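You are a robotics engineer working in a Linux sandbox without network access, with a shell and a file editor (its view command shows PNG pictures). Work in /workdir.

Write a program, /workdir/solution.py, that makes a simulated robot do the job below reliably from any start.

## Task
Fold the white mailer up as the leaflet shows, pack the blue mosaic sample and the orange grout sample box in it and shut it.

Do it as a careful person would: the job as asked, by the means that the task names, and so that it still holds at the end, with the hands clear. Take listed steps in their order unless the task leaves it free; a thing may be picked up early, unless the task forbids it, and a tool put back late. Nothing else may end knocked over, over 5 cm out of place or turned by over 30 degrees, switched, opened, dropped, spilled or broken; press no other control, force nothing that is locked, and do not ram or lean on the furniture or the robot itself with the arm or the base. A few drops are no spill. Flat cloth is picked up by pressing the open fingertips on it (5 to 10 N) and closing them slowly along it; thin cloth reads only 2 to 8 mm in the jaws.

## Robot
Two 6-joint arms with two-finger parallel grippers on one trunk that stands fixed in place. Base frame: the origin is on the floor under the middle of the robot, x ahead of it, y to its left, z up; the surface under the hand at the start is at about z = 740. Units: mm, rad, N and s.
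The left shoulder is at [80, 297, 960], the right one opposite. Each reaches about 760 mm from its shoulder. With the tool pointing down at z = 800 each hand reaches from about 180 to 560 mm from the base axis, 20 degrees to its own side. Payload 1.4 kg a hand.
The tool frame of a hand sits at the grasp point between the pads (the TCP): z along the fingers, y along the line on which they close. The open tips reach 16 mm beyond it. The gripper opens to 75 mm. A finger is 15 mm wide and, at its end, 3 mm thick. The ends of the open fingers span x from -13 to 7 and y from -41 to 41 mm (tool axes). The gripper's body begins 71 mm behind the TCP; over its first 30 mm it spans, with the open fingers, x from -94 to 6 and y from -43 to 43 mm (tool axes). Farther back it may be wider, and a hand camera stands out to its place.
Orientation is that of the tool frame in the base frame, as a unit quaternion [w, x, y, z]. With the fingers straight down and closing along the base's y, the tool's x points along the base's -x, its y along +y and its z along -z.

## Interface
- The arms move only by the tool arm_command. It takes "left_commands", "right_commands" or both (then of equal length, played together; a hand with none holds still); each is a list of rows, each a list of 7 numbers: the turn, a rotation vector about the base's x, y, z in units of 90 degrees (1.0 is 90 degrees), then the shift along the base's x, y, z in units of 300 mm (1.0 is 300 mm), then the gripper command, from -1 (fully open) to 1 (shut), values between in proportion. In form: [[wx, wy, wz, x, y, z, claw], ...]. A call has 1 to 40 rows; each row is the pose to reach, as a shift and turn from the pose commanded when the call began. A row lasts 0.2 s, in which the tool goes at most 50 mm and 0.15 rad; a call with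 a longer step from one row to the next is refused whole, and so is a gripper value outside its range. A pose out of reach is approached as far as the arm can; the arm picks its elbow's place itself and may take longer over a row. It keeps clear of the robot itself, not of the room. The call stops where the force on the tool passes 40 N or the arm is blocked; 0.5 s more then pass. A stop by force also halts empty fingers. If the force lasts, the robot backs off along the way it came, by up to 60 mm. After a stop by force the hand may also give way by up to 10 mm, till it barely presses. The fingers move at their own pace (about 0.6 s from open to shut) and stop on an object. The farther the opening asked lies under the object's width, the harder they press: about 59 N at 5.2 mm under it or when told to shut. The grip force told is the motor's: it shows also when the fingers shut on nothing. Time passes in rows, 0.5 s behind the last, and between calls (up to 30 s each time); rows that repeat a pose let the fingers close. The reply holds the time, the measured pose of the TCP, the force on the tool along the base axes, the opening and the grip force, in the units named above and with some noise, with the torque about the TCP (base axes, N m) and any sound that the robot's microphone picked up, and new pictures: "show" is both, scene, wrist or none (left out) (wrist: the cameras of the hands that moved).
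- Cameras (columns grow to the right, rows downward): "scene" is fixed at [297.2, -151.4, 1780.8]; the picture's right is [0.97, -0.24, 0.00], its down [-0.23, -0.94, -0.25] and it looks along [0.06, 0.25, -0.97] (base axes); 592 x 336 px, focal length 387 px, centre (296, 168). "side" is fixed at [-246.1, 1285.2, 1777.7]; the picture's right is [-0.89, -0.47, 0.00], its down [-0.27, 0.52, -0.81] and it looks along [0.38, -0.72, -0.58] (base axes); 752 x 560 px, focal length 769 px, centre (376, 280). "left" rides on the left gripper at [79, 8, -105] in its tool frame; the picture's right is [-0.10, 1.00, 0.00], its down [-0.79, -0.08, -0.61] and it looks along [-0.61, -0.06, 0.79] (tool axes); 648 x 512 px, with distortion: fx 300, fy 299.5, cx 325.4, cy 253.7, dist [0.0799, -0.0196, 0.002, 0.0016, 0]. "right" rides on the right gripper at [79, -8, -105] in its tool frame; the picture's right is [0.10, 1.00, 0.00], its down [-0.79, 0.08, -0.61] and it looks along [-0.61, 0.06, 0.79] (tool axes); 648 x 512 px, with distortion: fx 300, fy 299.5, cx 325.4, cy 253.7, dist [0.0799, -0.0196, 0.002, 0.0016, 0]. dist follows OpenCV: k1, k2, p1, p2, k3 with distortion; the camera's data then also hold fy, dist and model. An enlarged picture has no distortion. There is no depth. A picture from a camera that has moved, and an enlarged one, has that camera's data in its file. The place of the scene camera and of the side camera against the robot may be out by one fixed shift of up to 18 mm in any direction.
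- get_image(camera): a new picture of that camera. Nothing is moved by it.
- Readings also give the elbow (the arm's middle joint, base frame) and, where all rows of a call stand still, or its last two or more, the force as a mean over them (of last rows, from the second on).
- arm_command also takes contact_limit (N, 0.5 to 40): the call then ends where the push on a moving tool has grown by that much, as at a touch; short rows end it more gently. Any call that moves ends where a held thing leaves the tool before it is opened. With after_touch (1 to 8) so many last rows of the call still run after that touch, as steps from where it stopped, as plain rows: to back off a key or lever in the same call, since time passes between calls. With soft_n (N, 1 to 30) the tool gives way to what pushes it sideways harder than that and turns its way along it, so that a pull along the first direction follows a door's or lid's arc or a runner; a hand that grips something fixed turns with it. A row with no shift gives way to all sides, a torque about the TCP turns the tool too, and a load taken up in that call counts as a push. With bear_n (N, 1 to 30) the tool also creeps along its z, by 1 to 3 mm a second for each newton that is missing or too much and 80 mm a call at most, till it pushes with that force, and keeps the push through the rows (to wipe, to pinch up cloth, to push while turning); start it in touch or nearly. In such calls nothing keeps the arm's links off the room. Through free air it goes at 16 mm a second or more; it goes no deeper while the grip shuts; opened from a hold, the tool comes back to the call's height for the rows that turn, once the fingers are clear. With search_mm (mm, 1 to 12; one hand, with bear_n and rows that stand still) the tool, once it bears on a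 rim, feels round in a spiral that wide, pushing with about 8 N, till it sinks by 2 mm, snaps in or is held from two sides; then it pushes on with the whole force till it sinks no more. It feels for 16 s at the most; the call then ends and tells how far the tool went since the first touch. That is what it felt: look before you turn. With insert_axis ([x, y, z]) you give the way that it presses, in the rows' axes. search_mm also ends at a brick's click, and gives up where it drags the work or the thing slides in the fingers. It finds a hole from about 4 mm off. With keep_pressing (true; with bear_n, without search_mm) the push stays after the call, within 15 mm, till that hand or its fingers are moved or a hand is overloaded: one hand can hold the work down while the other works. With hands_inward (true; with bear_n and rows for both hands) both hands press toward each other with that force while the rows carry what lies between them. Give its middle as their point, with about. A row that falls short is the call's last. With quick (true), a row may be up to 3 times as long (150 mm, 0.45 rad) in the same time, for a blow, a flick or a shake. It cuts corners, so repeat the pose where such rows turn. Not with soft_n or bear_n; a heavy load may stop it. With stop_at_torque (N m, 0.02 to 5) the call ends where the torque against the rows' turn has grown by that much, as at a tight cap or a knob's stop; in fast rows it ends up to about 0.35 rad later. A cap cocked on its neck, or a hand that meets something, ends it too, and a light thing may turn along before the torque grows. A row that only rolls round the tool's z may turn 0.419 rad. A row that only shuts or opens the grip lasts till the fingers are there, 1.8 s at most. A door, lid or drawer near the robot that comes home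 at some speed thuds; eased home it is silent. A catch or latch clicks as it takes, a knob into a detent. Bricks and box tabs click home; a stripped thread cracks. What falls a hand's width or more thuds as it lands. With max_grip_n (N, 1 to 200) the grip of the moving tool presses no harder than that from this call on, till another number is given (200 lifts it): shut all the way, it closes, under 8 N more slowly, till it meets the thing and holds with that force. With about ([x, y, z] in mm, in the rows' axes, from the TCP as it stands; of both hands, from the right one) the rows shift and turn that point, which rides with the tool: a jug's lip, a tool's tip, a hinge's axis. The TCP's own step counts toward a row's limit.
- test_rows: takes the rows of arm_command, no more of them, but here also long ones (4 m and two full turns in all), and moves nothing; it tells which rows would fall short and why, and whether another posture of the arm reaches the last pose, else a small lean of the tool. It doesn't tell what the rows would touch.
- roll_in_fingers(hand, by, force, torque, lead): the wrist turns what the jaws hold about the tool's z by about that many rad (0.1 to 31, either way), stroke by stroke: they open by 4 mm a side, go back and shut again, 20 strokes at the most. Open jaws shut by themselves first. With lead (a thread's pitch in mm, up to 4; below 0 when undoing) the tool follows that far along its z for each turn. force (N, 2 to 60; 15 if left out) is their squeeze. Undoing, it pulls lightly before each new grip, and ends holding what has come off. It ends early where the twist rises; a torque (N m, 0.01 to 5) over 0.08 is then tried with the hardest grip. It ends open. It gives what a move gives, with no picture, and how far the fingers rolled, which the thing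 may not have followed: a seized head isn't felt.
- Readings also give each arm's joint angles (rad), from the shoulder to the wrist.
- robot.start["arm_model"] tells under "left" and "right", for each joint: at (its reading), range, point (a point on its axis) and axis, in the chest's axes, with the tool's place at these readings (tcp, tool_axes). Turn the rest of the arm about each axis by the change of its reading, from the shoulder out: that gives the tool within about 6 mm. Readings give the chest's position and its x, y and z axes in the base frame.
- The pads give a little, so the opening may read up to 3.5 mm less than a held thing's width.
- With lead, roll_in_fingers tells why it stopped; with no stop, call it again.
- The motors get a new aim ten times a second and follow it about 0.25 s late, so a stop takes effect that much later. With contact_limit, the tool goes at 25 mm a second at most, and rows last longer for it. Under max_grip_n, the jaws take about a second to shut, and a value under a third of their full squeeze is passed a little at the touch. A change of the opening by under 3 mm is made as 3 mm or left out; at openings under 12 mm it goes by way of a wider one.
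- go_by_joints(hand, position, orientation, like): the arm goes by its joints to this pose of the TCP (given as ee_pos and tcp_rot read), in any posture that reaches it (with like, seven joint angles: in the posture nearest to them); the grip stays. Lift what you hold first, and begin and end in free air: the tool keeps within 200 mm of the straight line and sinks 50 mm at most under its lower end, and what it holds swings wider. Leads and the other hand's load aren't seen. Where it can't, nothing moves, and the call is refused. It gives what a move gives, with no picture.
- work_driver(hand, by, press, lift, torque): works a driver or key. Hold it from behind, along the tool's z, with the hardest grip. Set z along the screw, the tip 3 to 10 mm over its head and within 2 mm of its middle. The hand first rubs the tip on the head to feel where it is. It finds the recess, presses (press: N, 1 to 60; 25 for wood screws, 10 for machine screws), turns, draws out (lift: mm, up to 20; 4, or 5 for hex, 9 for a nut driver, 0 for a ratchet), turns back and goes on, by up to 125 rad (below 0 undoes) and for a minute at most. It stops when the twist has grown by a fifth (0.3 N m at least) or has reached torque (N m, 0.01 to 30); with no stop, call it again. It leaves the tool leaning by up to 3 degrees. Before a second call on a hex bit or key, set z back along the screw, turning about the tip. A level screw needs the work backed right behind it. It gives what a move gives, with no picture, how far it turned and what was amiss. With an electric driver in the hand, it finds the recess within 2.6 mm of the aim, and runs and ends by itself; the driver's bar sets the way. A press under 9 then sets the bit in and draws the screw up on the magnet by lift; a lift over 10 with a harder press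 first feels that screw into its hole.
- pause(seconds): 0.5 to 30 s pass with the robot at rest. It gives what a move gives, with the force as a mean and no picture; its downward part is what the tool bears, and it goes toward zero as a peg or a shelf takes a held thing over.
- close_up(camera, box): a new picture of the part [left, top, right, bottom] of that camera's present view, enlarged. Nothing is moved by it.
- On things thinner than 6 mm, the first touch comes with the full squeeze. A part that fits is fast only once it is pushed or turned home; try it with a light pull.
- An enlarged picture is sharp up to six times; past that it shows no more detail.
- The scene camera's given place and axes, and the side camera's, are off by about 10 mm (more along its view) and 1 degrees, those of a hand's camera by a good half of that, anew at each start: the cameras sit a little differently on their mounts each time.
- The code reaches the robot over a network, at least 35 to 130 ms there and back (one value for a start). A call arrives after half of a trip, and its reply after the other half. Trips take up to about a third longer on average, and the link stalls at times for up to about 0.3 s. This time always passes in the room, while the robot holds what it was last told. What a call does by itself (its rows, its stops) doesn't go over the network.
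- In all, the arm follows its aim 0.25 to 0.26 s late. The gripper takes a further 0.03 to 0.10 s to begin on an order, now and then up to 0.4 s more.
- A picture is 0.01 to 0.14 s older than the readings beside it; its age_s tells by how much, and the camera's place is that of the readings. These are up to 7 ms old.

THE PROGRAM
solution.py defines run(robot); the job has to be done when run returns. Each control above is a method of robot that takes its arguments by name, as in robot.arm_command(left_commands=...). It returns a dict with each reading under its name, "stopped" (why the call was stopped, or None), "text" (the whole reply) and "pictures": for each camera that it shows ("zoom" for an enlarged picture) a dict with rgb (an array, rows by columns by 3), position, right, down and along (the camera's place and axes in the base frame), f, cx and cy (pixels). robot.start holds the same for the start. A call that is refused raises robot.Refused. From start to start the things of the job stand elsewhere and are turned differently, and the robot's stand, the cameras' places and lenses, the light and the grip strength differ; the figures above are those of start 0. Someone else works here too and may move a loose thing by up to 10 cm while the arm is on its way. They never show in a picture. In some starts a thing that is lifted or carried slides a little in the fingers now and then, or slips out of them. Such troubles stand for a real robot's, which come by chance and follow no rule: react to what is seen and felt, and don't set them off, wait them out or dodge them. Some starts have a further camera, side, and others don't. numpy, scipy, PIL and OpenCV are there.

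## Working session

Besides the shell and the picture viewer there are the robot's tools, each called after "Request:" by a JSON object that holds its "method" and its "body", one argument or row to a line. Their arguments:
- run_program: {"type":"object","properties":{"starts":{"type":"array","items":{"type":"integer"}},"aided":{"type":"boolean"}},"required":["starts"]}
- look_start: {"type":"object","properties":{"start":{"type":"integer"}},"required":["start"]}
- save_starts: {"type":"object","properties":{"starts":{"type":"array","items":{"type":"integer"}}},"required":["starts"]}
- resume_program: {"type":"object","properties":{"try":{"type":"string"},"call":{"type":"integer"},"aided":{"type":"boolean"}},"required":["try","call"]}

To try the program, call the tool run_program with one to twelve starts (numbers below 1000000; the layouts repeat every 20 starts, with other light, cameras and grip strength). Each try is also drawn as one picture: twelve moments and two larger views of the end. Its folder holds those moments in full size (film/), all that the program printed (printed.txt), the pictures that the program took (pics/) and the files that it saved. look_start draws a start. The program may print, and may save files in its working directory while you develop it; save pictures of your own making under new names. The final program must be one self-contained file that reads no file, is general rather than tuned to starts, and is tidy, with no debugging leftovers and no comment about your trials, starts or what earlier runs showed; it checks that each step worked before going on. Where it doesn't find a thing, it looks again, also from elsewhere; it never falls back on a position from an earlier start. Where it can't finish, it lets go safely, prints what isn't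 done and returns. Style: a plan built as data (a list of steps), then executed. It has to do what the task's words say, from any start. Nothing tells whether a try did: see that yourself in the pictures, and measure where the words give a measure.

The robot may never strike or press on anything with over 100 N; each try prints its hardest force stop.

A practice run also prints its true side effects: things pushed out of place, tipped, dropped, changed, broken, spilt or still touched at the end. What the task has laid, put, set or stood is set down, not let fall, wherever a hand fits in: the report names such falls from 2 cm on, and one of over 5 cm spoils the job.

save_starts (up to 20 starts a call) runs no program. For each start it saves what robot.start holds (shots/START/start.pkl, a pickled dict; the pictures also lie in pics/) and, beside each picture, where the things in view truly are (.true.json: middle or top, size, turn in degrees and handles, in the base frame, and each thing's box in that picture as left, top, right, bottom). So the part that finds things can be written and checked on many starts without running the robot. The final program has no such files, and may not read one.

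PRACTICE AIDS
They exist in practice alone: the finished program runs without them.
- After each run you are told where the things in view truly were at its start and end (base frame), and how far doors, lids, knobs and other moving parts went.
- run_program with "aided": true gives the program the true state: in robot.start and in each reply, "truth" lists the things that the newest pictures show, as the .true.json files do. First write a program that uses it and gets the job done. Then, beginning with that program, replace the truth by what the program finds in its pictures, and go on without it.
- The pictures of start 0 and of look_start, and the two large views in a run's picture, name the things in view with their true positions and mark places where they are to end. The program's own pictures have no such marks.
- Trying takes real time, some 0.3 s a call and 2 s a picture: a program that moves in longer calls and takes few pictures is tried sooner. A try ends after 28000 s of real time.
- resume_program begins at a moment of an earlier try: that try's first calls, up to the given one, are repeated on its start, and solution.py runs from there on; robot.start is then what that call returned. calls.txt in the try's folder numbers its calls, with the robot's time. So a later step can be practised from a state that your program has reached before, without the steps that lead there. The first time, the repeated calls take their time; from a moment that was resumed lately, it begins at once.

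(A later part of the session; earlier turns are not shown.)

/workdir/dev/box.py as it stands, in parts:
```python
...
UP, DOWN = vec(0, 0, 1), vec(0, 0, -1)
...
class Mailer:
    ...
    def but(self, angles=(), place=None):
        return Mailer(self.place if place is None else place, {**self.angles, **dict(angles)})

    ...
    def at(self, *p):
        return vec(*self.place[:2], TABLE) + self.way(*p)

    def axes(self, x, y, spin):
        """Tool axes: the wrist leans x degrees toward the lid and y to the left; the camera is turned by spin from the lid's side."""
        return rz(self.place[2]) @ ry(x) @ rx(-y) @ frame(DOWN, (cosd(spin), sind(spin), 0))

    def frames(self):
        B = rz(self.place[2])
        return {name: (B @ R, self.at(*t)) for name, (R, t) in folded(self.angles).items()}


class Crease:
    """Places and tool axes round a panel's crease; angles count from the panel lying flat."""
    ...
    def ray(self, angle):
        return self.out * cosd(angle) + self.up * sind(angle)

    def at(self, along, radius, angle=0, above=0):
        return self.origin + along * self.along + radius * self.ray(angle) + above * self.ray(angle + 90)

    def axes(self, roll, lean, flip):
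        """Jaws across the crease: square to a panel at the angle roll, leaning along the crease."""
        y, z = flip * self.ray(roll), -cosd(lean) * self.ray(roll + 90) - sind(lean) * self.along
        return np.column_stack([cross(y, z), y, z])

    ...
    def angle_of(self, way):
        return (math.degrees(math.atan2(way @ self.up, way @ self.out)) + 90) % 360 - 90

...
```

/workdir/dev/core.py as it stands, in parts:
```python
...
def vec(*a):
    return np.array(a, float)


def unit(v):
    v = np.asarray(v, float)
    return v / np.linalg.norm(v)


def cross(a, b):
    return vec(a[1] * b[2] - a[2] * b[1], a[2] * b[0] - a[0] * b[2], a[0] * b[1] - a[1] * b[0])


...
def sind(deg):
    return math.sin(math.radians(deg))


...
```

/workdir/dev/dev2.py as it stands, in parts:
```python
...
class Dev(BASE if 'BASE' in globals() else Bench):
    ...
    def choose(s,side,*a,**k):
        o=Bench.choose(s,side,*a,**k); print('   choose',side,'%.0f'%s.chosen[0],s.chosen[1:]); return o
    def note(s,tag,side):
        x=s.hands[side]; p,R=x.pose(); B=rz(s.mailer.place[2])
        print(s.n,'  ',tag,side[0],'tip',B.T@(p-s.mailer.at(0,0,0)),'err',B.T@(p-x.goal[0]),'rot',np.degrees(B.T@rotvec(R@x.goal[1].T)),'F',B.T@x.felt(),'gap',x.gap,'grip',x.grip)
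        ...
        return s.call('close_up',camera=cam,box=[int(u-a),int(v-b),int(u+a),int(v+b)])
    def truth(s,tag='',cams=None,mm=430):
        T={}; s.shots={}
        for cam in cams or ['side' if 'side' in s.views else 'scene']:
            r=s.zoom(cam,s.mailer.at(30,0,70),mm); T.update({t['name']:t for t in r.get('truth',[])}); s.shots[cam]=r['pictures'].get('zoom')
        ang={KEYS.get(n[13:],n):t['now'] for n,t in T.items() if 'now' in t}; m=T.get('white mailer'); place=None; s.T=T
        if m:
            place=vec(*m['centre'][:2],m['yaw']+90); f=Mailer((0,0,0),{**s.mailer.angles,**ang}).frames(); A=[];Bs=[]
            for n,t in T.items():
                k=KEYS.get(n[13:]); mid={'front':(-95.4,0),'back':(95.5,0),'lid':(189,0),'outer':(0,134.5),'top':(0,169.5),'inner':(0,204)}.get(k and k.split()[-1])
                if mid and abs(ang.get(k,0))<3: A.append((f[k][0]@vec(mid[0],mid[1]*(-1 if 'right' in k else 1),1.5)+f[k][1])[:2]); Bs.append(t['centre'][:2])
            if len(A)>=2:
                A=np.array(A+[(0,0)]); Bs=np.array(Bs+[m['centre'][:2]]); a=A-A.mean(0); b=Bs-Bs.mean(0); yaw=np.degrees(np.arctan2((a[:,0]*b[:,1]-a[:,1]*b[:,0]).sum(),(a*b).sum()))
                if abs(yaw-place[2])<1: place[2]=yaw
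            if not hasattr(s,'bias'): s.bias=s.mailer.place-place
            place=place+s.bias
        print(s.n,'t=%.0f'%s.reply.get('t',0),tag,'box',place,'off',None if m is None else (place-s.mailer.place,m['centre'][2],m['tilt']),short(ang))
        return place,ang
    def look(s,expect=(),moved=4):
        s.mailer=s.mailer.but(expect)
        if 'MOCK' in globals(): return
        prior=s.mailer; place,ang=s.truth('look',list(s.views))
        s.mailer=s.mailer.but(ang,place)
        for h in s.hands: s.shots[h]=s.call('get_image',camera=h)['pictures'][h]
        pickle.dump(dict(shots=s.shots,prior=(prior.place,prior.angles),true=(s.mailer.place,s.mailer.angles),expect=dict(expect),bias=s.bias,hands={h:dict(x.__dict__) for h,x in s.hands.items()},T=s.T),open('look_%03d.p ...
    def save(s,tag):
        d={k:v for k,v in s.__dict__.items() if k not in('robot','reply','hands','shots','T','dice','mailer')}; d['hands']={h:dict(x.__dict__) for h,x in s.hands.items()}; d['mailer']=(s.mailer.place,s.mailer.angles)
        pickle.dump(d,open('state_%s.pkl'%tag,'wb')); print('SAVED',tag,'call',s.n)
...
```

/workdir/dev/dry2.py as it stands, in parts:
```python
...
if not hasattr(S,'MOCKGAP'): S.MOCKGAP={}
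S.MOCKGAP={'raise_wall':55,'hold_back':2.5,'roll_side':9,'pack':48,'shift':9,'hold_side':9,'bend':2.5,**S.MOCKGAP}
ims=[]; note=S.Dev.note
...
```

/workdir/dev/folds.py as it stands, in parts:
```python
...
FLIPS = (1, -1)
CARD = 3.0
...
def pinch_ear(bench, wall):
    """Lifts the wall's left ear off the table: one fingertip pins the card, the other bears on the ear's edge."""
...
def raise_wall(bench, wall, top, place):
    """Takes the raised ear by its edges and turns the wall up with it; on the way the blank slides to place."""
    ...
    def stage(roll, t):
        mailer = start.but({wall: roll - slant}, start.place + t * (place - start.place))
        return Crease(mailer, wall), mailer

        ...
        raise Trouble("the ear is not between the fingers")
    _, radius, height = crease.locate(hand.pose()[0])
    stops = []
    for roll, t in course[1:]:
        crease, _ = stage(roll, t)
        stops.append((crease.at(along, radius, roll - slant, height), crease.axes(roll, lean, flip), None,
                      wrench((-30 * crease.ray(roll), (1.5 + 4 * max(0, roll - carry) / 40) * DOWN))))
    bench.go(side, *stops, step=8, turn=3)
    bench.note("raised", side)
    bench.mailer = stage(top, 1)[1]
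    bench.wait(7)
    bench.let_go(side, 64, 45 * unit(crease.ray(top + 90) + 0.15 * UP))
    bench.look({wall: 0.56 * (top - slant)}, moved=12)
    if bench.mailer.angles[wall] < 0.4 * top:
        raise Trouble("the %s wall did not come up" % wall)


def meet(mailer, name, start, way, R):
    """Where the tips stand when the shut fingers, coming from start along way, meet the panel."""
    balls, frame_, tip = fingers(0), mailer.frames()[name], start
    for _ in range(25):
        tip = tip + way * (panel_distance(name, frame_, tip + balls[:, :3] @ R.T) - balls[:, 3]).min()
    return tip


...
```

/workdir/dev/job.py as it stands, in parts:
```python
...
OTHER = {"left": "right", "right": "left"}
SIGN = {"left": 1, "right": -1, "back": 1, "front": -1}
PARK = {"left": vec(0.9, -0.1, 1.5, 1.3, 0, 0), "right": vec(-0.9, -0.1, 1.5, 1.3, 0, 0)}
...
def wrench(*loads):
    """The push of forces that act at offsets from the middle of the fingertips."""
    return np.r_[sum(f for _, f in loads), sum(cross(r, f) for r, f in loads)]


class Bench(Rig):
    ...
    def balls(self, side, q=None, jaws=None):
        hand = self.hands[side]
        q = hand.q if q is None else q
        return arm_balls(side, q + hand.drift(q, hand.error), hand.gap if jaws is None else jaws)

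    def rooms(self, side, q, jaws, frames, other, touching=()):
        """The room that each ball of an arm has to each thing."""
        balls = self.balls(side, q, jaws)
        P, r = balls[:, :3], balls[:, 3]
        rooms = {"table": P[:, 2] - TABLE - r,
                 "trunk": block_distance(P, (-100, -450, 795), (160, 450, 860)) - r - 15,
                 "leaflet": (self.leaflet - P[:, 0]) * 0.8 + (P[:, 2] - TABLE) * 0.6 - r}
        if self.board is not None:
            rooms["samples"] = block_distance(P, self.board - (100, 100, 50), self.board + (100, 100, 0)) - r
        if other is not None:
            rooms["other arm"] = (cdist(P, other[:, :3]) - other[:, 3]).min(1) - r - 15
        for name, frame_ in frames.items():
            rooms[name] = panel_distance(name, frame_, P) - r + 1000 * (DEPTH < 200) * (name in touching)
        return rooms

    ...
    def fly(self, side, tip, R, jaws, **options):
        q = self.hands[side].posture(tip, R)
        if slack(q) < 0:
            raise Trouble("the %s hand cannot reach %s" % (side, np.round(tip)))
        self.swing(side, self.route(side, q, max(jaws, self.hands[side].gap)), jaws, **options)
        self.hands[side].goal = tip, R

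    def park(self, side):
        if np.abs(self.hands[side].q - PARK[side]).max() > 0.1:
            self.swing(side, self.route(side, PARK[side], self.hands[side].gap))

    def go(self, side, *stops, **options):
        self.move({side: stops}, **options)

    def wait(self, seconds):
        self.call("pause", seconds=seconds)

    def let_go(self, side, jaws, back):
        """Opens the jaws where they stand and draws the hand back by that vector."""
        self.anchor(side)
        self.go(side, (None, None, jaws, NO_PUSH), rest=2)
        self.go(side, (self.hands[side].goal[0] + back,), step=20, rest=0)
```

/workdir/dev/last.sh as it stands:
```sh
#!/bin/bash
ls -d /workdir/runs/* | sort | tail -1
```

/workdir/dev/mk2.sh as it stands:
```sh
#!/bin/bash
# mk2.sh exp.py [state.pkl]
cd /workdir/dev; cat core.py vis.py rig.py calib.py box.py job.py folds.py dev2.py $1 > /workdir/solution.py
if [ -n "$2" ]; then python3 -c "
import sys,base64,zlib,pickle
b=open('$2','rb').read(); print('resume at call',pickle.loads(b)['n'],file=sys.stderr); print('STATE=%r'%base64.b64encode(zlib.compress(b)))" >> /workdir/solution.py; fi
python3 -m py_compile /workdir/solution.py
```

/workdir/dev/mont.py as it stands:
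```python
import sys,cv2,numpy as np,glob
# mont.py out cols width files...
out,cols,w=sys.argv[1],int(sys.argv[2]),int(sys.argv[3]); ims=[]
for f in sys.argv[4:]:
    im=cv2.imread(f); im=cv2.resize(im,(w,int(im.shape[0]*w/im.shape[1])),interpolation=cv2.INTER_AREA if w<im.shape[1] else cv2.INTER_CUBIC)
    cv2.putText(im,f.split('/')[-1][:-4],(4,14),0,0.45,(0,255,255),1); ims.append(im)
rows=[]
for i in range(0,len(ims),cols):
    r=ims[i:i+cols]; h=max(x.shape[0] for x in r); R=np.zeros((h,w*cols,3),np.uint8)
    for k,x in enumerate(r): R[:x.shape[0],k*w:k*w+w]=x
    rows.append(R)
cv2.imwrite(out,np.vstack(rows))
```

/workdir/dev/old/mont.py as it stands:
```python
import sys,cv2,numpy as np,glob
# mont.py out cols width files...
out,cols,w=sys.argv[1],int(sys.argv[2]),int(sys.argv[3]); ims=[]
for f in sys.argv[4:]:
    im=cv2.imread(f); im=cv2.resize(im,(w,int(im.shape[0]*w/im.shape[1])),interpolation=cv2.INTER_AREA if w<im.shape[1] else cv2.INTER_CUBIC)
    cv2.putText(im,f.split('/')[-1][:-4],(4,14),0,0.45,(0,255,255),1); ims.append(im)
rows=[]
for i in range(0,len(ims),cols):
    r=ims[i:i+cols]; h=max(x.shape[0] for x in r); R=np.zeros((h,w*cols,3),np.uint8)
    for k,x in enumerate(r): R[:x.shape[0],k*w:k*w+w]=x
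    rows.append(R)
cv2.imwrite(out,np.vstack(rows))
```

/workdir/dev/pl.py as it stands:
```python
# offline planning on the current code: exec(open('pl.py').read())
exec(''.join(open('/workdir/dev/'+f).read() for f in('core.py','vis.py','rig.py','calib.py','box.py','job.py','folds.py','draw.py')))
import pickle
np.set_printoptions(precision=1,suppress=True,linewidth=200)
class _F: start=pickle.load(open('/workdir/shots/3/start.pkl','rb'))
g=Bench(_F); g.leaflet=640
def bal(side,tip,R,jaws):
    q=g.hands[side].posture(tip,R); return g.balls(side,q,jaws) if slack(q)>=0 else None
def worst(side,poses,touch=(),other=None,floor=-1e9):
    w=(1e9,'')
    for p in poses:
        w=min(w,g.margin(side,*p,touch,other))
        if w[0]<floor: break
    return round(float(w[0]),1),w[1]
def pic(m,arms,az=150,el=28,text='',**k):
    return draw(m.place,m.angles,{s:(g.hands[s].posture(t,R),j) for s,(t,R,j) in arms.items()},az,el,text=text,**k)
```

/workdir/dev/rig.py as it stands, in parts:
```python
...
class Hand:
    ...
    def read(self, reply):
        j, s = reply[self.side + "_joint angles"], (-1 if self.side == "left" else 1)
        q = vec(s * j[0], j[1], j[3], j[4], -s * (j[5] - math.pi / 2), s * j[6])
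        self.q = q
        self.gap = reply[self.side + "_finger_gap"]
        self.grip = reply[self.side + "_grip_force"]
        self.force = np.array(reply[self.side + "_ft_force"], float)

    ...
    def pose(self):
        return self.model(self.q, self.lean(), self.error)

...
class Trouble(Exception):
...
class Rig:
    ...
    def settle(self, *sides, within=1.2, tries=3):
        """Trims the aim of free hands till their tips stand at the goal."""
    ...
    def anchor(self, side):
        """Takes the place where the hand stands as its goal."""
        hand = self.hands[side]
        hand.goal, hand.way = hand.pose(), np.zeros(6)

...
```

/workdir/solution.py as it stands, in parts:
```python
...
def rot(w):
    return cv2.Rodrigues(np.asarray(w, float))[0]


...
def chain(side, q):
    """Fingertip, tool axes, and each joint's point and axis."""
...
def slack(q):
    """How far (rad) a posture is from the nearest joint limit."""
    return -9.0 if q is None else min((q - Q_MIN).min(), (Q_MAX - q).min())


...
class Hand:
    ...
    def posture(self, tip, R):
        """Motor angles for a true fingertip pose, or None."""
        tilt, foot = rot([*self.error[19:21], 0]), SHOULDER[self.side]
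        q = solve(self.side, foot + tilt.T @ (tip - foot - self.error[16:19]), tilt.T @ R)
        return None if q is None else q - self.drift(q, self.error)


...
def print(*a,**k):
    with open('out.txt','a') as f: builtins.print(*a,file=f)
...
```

```bash
cd /workdir/dev; python3 - <<'E'
s=open('folds.py').read()
a=s.index('    bench.note("raised", side)'); b=s.index('def meet')
s=s[:a]+'''    bench.settle(side, within=2)
    bench.note("raised", side)
    bench.mailer = stage(top, 1)[1]
    bench.look(moved=12)
    if bench.mailer.angles[wall] < 0.8 * top:
        raise Trouble("the %s wall did not come up" % wall)


def take_wall(bench, side, wall, options, angles):
    """Takes a wall by its faces, in a way that lets it be turned to those angles; the other hand then lets go."""
    hand, mailer = bench.hands[side], bench.mailer
    crease, now = Crease(mailer, wall), mailer.angles[wall]
    along, radius, lean, flip = bench.choose(side, options, lambda along, radius, lean, flip: [
        (crease.at(along, radius, a), crease.axes(a - 90, lean, flip), jaws, mailer.but({wall: a}))
        for a, jaws in [(now, 36)] + [(a, CARD) for a in angles]], (wall, "%s %s ear" % (side, wall), side + " wing"), 11)
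    tip, R = crease.at(along, radius, now), crease.axes(now - 90, lean, flip)
    bench.fly(side, tip - 75 * R[:, 2], R, 36)
    bench.go(side, (tip,), step=20)
    bench.settle(side)
    bench.go(side, (None, None, 0), rest=3, max_grip_n=50)
    bench.note("face grip", side)
    if hand.gap < 1:
        raise Trouble("the %s wall is not between the fingers" % wall)
    helper = bench.hands[OTHER[side]]
    bench.let_go(helper.side, helper.gap + 12, 60 * unit(0.15 * UP - helper.pose()[1][:, 2]))
    bench.anchor(side)
    tip, R = hand.goal
    now = crease.angle_of(R[:, 1] * np.sign(R[:, 1] @ crease.ray(now + 90))) - 90
    shift = -(tip - crease.origin) @ crease.ray(now + 90) / sind(now)
    bench.mailer = mailer.but({wall: now}, mailer.place + shift * crease.out * (1, 1, 0))
    bench.note("taken %.0f shift %.1f" % (now, shift), side)


def turn_wall(bench, side, wall, angle, place=None, press=4.0):
    """Turns the wall that the hand holds, while the floor stays on the table and slides to place."""
    start, (tip, R) = bench.mailer, bench.hands[side].goal
    place = start.place if place is None else place
    F, t = start.frames()[wall]
    tip, R, first, stops = F.T @ (tip - t), F.T @ R, start.angles[wall], []
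    for share in np.linspace(0, 1, 13)[1:]:
        a = first + share * (angle - first)
        bench.mailer = start.but({wall: a}, start.place + share * (place - start.place))
        (F, t), crease = bench.mailer.frames()[wall], Crease(bench.mailer, wall)
        torque = crease.torque(max(a, first)) - crease.stiffness * max(0, first - a)
        push = wrench((crease.at(60 * SIGN[side], 0) - t - F @ tip, press * DOWN)) + np.r_[0, 0, 0, cross(crease.out, UP) * torque]
        stops.append((t + F @ tip, F @ R, None, push))
    bench.go(side, *stops, step=12, turn=4)
    bench.settle(side, within=2)


def break_back_wall(bench):
    """Bends the back wall so far over that it springs back no farther than upright."""
    side = "right"
    take_wall(bench, side, "back", product((-145, -138, -130), (48, 42), (-56, -52, -60), (-1,)), (100, 125, 148))
    bench.park("left")
    turn_wall(bench, side, "back", 150, press=5)
    bench.note("bent", side)
    bench.truth("bent")
    bench.wait(10)
    turn_wall(bench, side, "back", 90, press=2)
    bench.let_go(side, 30, -75 * bench.hands[side].pose()[1][:, 2])
    bench.look({"back": 87}, moved=15)


def hold_front_wall(bench, side):
    s = SIGN[side]
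    take_wall(bench, side, "front", product((70 * s, 45 * s), (40,), (30 * s, 45 * s, 15 * s), FLIPS), (92,))


'''+s[b:]
open('folds.py','w').write(s)
E
cat > x1.py <<'E'
def exp(g):
    g.park('right')
    pinch_ear(g,'back'); g.save('a')
    raise_wall(g,'back',56,vec(420,270,-11)); g.save('b')
    break_back_wall(g); g.save('c')
    pinch_ear(g,'front'); g.save('d')
    raise_wall(g,'front',42,vec(410,240,10)); g.save('e')
    hold_front_wall(g,'right'); turn_wall(g,'right','front',92,vec(400,225,0)); g.look(); g.save('f')
E
sed -i "s/S.MOCKGAP={'raise_wall':55,/S.MOCKGAP={'raise_wall':55,'take_wall':2.5,'turn_wall':2.5,/" dry2.py
sed -i "s/    def truth(s,tag='',cams=None,mm=430):/    def truth(s,tag='',cams=None,mm=430):\n        if 'MOCK' in globals(): return/" dev2.py
./mk2.sh x1.py; python3 dry2.py -v -d 3; python3 dry2.py 0 1 2 4 5 7 8 10 12 18
```

```text
   choose left 34 ('reach', (0, 1))
6    squeeze l tip [ 89.9 130.    3.1] err [-0.1  0.  -0. ] rot [0. 0. 0.] F [-0.1  0.  -0.3] gap 66 grip 12
7    rolled l tip [ 89.8 124.4  23. ] err [-0.  0.  0.] rot [0. 0. 0.] F [-0.1  0.1 -0. ] gap 66 grip 12
SAVED a call 10
   choose left 19 ('floor', (0, 1))
14    edge grip l tip [ 96.4 127.    4.5] err [-0.1  0.  -0. ] rot [0. 0. 0.] F [-0.1  0.1 -0.2] gap 55 grip 50
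15    raised l tip [119.8 236.9  30.8] err [-0.  -0.  -0.1] rot [-0.  0. -0.] F [ 0.3  0.1 -0.3] gap 55 grip 50
SAVED b call 15
   choose right 12 ('table', (-145, 48, -56, -1))
18    face grip r tip [  88.7 -145.    42.6] err [-0. -0. -0.] rot [-0.  0.  0.] F [-0.1 -0.1 -0. ] gap 2.5 grip 50
20    taken 59 shift -0.0 r tip [  88.7 -145.    42.6] err [0. 0. 0.] rot [0. 0. 0.] F [-0.1 -0.1 -0. ] gap 2.5 grip 50
22    bent r tip [  22.5 -145.1   25.4] err [-0. -0. -0.] rot [-0.  0. -0.] F [ 0.1  0.1 -0.1] gap 2.5 grip 50
SAVED c call 26
   choose left 25 ('lid', (0, 1))
31    squeeze l tip [-90.1 129.9   3.1] err [-0. -0. -0.] rot [-0.  0. -0.] F [-0.1 -0.  -0.3] gap 66 grip 12
32    rolled l tip [-90.1 124.3  22.9] err [-0.1 -0.  -0. ] rot [-0.  0. -0.] F [-0.1  0.  -0. ] gap 66 grip 12
SAVED d call 35
   choose left 16 ('reach', (10, 1))
39    edge grip l tip [-96.5 127.    4.5] err [-0. -0. -0.] rot [-0.  0. -0.] F [-0.1 -0.1 -0.2] gap 55 grip 50
40    raised l tip [-128.8   56.8   26.6] err [-0. -0. -0.] rot [-0.  0.  0.] F [-0.2 -0.1 -0.1] gap 55 grip 50
SAVED e call 40
   choose right 27 ('trunk', (-70, 40, -45, 1))
43    face grip r tip [-92.3 -70.   29.7] err [-0.  -0.  -0.1] rot [-0.  0. -0.] F [ 0.3  0.3 -0.4] gap 2.5 grip 50
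ile "/workdir/solution.py", line 758, in go
    self.move({side: stops}, **options)
    ~~~~~~~~~^^^^^^^^^^^^^^^^^^^^^^^^^^
  File "/workdir/solution.py", line 313, in move
    aims = {s: self.aims_along(s, stops, step, turn) for s, stops in paths.items()}
               ~~~~~~~~~~~~~~~^^^^^^^^^^^^^^^^^^^^^^
  File "/workdir/solution.py", line 303, in aims_along
    raise Trouble("the %s hand cannot reach %s" % (side, np.round(tip)))
solution.Trouble: the left hand cannot reach [338. 366. 814.]


0 0s 38 19 ['solution.Trouble: the right hand has no room to work (samples)']
1 1s 39 19 12 25 16 27 ['solution.Trouble: the left hand cannot reach [338. 366. 814.]']
2 1s 39 19 12 25 16 27 ['solution.Trouble: the left hand cannot reach [338. 366. 814.]']
4 1s 39 19 -2:rightwi 25 16 23 ['solution.Trouble: the left hand cannot reach [338. 366. 814.]']
5 0s 38 19 ['solution.Trouble: the right hand has no room to work (samples)']
7 1s 40 19 -5:samples 25 16 20 ['solution.Trouble: the left hand cannot reach [338. 366. 814.]']
8 1s 37 19 12 25 16 27 ['solution.Trouble: the left hand cannot reach [338. 366. 814.]']
10 1s 23 19 11 25 16 27 ['solution.Trouble: the left hand cannot reach [338. 366. 814.]']
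12 1s 33 19 -6:samples 25 16 17 ['solution.Trouble: the left hand cannot reach [338. 366. 814.]']
18 1s 38 19 12 25 16 27 ['solution.Trouble: the left hand cannot reach [338. 366. 814.]']
```

View /tmp/m.png

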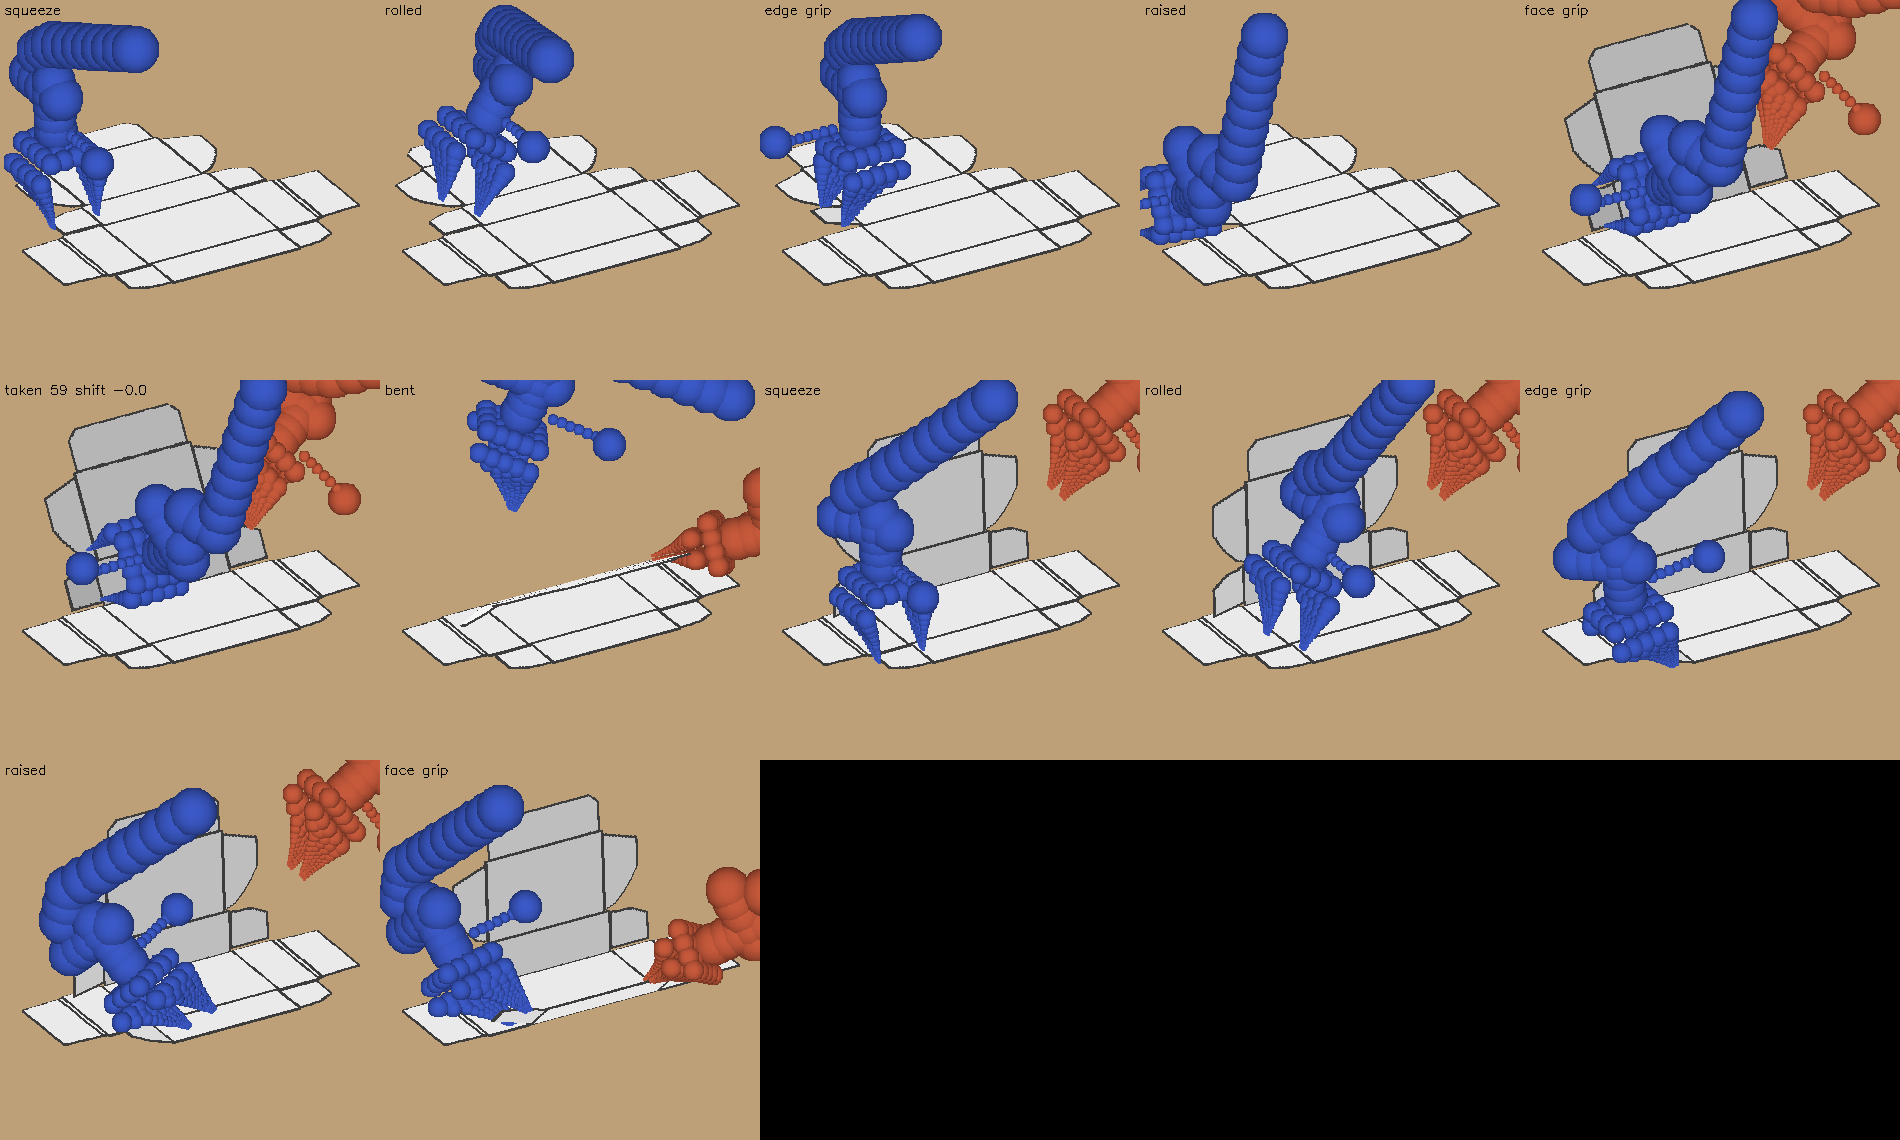

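```bash
cd /workdir/dev; python3 - <<'E'
s=open('job.py').read()
a=s.index('        self.go(side, (self.hands[side].goal[0] + back,)')
s=s[:a]+'''        hand = self.hands[side]
        tip, R = hand.goal
        ends = [(tip + back, rot(share * cross(R[:, 2], DOWN)) @ R) for share in (0, 0.15, 0.3, 0.5)]
        self.go(side, next((end for end in ends if slack(hand.posture(*end)) > 0.03), (tip + back / 3, R)), step=20, rest=0)
'''
s=s.replace("self.board - (100, 100, 50), self.board + (100, 100, 0)","self.board - (90, 70, 50), self.board + (90, 70, 0)")
open('job.py','w').write(s)
s=open('folds.py').read()
s=s.replace("60 * unit(0.15 * UP - helper.pose()[1][:, 2])","45 * unit(0.25 * UP - helper.pose()[1][:, 2])")
open('folds.py','w').write(s)
E
sed -i 's/vec(420,270,-11)/vec(420,290,-11)/' x1.py
./mk2.sh x1.py; python3 dry2.py 0 1 2 3 4 5 7 8 10 12 18; python3 -c "
exec(open('pl.py').read()); print(chain('left',PARK['left'])[0])"; ./mk2.sh x1.py ../runs/042_start3/state_a.pkl; sed -i "s/^    pinch_ear(g,'back'); g.save('a')//" ../solution.py
```

```text
0 1s 38 19 12 26 16 27 []
1 1s 39 19 12 26 16 27 []
2 1s 39 19 12 26 16 27 []
3 1s 34 19 12 26 16 27 []
4 1s 39 19 12 26 16 27 []
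5 1s 38 19 10 26 16 27 []
7 1s 40 19 12 26 16 27 []
8 1s 37 19 12 26 16 27 []
10 1s 23 16 12 26 16 27 []
12 1s 33 19 12 26 16 27 []
18 1s 38 19 12 26 16 27 []
[ 243.2  530.8 1072.9]resume at call 46
```

Request:
{"method": "resume_program", "body": {
  "try": "042_start3",
  "call": 46,
  "aided": true
}}

```text
start 3: the program ran to its end; ended at 241 s after 98 calls; force stops 0; side effects: sample mailer front is still touched; sample mailer left front ear is still touched; picture: runs/043_start3/film.png
truly, at the start (base frame, mm): white mailer middle [397.0, 145.0, 741.0], turned -91.0 degrees; blue mosaic sample middle [439.0, -185.0, 760.0], turned -83.0 degrees; white mailer inside top [401.0, 145.0, 743.0], turned -91.0 degrees; orange grout sample box middle [528.0, -176.0, 761.0], turned -88.0 degrees; white mailer front wall middle [302.0, 147.0, 741.0], turned to 0.0 degrees (shut 90.0, open 0.0); white mailer left front ear middle [305.0, 275.0, 741.0], turned to -0.0 degrees (shut 90.0, open 0.0); white mailer left outer wall middle [400.0, 280.0, 741.0], turned to 0.0 degrees (shut 90.0, open 0.0); white mailer left wall top middle [400.0, 314.0, 741.0], turned to 0.0 degrees (shut 90.0, open 0.0); white mailer back wall middle [493.0, 143.0, 741.0], turned to -0.0 degrees (shut 90.0, open 0.0); white mailer left back ear middle [494.0, 271.0, 741.0], turned to 0.0 degrees (shut 90.0, open 0.0); white mailer right front ear middle [300.0, 18.0, 741.0], turned to -0.0 degrees (shut 90.0, open 0.0); white mailer left inner wall middle [401.0, 349.0, 741.0], turned to 0.0 degrees (shut 90.0, open 0.0); white mailer right outer wall middle [394.0, 10.0, 741.0], turned to 0.0 degrees (shut 90.0, open 0.0); blue work shorts middle [514.0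, -368.0, 772.0], its own corners (two of the hem, then the upper outer ends) [[554.0, -320.0, 741.0], [444.0, -340.0, 741.0], [427.0, -317.0, 766.0], [557.0, -277.0, 745.0]], the middle of its top edge [429.0, -360.0, 785.0], 20% lying open; white mailer right wall top middle [393.0, -25.0, 741.0], turned to 0.0 degrees (shut 90.0, open 0.0); white mailer right back ear middle [489.0, 14.0, 741.0], turned to 0.0 degrees (shut 90.0, open 0.0)
truly, at the end (base frame, mm): white mailer middle [405.0, 222.0, 747.0], turned -92.0 degrees; blue mosaic sample middle [439.0, -185.0, 760.0], turned -83.0 degrees; white mailer inside top [409.0, 222.0, 748.0], turned -92.0 degrees; orange grout sample box middle [528.0, -176.0, 761.0], turned -88.0 degrees; white mailer left front ear middle [351.0, 352.0, 783.0], turned to 10.8 degrees (shut 90.0, open 0.0); white mailer right front ear middle [339.0, 96.0, 783.0], turned to 1.1 degrees (shut 90.0, open 0.0); white mailer front wall middle [342.0, 224.0, 784.0], turned to 86.5 degrees (shut 90.0, open 0.0); white mailer left outer wall middle [409.0, 357.0, 747.0], turned to 0.1 degrees (shut 90.0, open 0.0); white mailer right outer wall middle [401.0, 88.0, 747.0], turned to 0.1 degrees (shut 90.0, open 0.0); white mailer left wall top middle [410.0, 392.0, 748.0], turned to 0.8 degrees (shut 90.0, open 0.0); white mailer left inner wall middle [411.0, 427.0, 749.0], turned to 0.9 degrees (shut 90.0, open 0.0); white mailer right wall top middle [400.0, 53.0, 747.0], turned to 0.4 degrees (shut 90.0, open 0.0); white mailer right back ear middle [475.0, 92.0, 770.0], turned to 0.7 degrees (shut 90.0, open 0.0); white mailer right inner wall middle [399.0, 18.0, 747.0], turned to 0.0 degrees (shut 90.0, open 0.0); white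 mailer left back ear middle [484.0, 349.0, 770.0], turned to -2.3 degrees (shut 90.0, open 0.0); white mailer back wall middle [479.0, 220.0, 772.0], turned to 75.7 degrees (shut 90.0, open 0.0)
truly, parts that move: white mailer front wall turns from 90 (shut) to 0 (open) degrees: 0 at the start, 0 to 91.3 on the way, 86.5 at the end; white mailer left front ear turns from 90 (shut) to 0 (open) degrees: -0 at the start, -0 to 37.2 on the way, 10.8 at the end; white mailer left outer wall turns from 90 (shut) to 0 (open) degrees: 0 at the start, 0 to 0.6 on the way, 0.1 at the end; white mailer left wall top turns from 90 (shut) to 0 (open) degrees: 0 at the start, 0 to 0.9 on the way, 0.8 at the end; white mailer back wall turns from 90 (shut) to 0 (open) degrees: -0 at the start, -0.2 to 139.9 on the way, 75.7 at the end; white mailer left back ear turns from 90 (shut) to 0 (open) degrees: 0 at the start, -9.5 to 38.8 on the way, -2.3 at the end; white mailer right front ear turns from 90 (shut) to 0 (open) degrees: -0 at the start, -0 to 2.9 on the way, 1.1 at the end; white mailer left inner wall turns from 90 (shut) to 0 (open) degrees: 0 at the start, 0 to 1 on the way, 0.9 at the end
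```

```bash
cd /workdir; cat $(dev/last.sh)/out.txt
```

```text
   choose left 21 ('table', (-10, -1))
57    edge grip l tip [ 96.9 128.1   4.9] err [ 0.4  1.1 -0.2] rot [ 0.1  0.2 -0.1] F [-0.2  0.4 -3.5] gap 55.0 grip 46.3
62    raised l tip [123.5 247.6  29.9] err [-0.7 -0.3 -1.6] rot [ 0.2  0.5 -0.2] F [-1.8  0.5  1.5] gap 54.9 grip 46.2
64 t=0 look box [421.5 291.4 -12.5] off (array([ 1.5,  1.4, -1.5]), 742.0, 0) B=58 LBE=18
SAVED b call 66
   choose right 11 ('table', (-145, 48, -56, -1))
72    face grip r tip [  84.  -144.9   42.2] err [-5.3  0.1 -0.1] rot [0.1 0.9 0.6] F [ 0.1  0.1 -0.9] gap 1.8 grip 54.0
74    taken 57 shift -4.9 r tip [  89.8 -145.1   41.4] err [0. 0. 0.] rot [0. 0. 0.] F [ 0.   0.1 -0.6] gap 1.8 grip 54.3
79    bent r tip [  29.5 -143.9   35.9] err [ 6.7  1.2 10.6] rot [ 1.6 -1.2 -1.3] F [ -2.4   2.  -10.3] gap 2.6 grip 59.4
80 t=0 bent box [418.5 293.4 -11.6] off (array([1.8, 0.9, 0.9]), 747.0, 3) B=140 LBE=-9 RBE=-5 RFE=3 RO=3
87 t=0 look box [421.5 294.4 -12.2] off (array([4.8, 1.9, 0.3]), 741.0, 0) B=81
SAVED c call 89
   choose left 36 ('table', (0, 1))
104    squeeze l tip [-89.1 131.2   2.7] err [ 1.4  0.7 -0.3] rot [ 0.1 -0.2  0. ] F [ -0.   -2.8 -20.8] gap 60.2 grip 4.8
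105    rolled l tip [-91.1 123.8  20.7] err [-2.3 -2.3 -0.1] rot [-0.4  0.3  0.4] F [  0.7  -4.6 -17.2] gap 58.9 grip 0.1
110 t=0 look box [421.5 295.4 -12.2] off (array([0., 1., 0.]), 741.0, 0) LBE=-2 LFE=16
SAVED d call 112
   choose left 17 ('reach', (10, 1))
124    edge grip l tip [-96.2 127.8   4.6] err [ 0.3  0.8 -0.2] rot [ 0.4  0.  -0.3] F [-0.1 -0.6 -3.1] gap 54.7 grip 46.6
127    raised l tip [-125.5   29.    25.6] err [ 0.3 -0.  -0.9] rot [ 0.3  0.2 -0.1] F [-2.   0.3 -1.2] gap 54.6 grip 45.1
129 t=0 look box [416.5 239.4  11.6] off (array([ 6.5, -0.6,  1.6]), 742.0, 0) F=45 LBE=-2 LFE=17
SAVED e call 131
   choose right 19 ('trunk', (-70, 40, -30, 1))
134    face grip r tip [-92.7 -68.3  30. ] err [-0.2  1.7  0.5] rot [ 0.1 -0.2 -0.2] F [ 0.5  0.4 -0.2] gap 2.6 grip 59.2
136    taken 44 shift -5.5 r tip [-96.3 -68.   32.2] err [0. 0. 0.] rot [0. 0. 0.] F [ 0.5  0.5 -0.8] gap 2.2 grip 58.6
142 t=0 look box [405.5 227.4  -0.5] off (array([ 5.5,  2.4, -0.5]), 747.0, 5) B=76 F=86 LBE=-2 LFE=11
SAVED f call 144
```

```bash
cd /workdir; ls runs/043_start3/pics | tr '\n' ' '; ls runs/043_start3/film
```

```text
061_right.json 061_right.png 081_zoom.json 081_zoom.png 082_zoom.json 082_zoom.png 083_left.json 083_left.png 084_right.json 084_right.png 101_zoom.json 101_zoom.png 109_zoom.json 109_zoom.png 110_zoom.json 110_zoom.png 111_left.json 111_left.png 112_right.json 112_right.png 134_zoom.json 134_zoom.png 135_zoom.json 135_zoom.png 136_left.json 136_left.png 137_right.json 137_right.png 155_zoom.json 155_zoom.png 156_zoom.json 156_zoom.png 157_left.json 157_left.png 158_right.json 158_right.png 169_zoom.json 169_zoom.png 170_zoom.json 170_zoom.png 171_left.json 171_left.png 172_right.json 172_right.png 00_0s.png
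01_22s.png
02_37s.png
03_59s.png
04_70s.png
05_90s.png
06_102s.png
07_129s.png
08_147s.png
09_179s.png
10_204s.png
11_241s.png
```

```bash
cd /workdir; python3 dev/mont.py /tmp/m.png 2 752 runs/043_start3/pics/{101_zoom,109_zoom,169_zoom}.png runs/043_start3/film/08_147s.png
```

```text
(no output)
```

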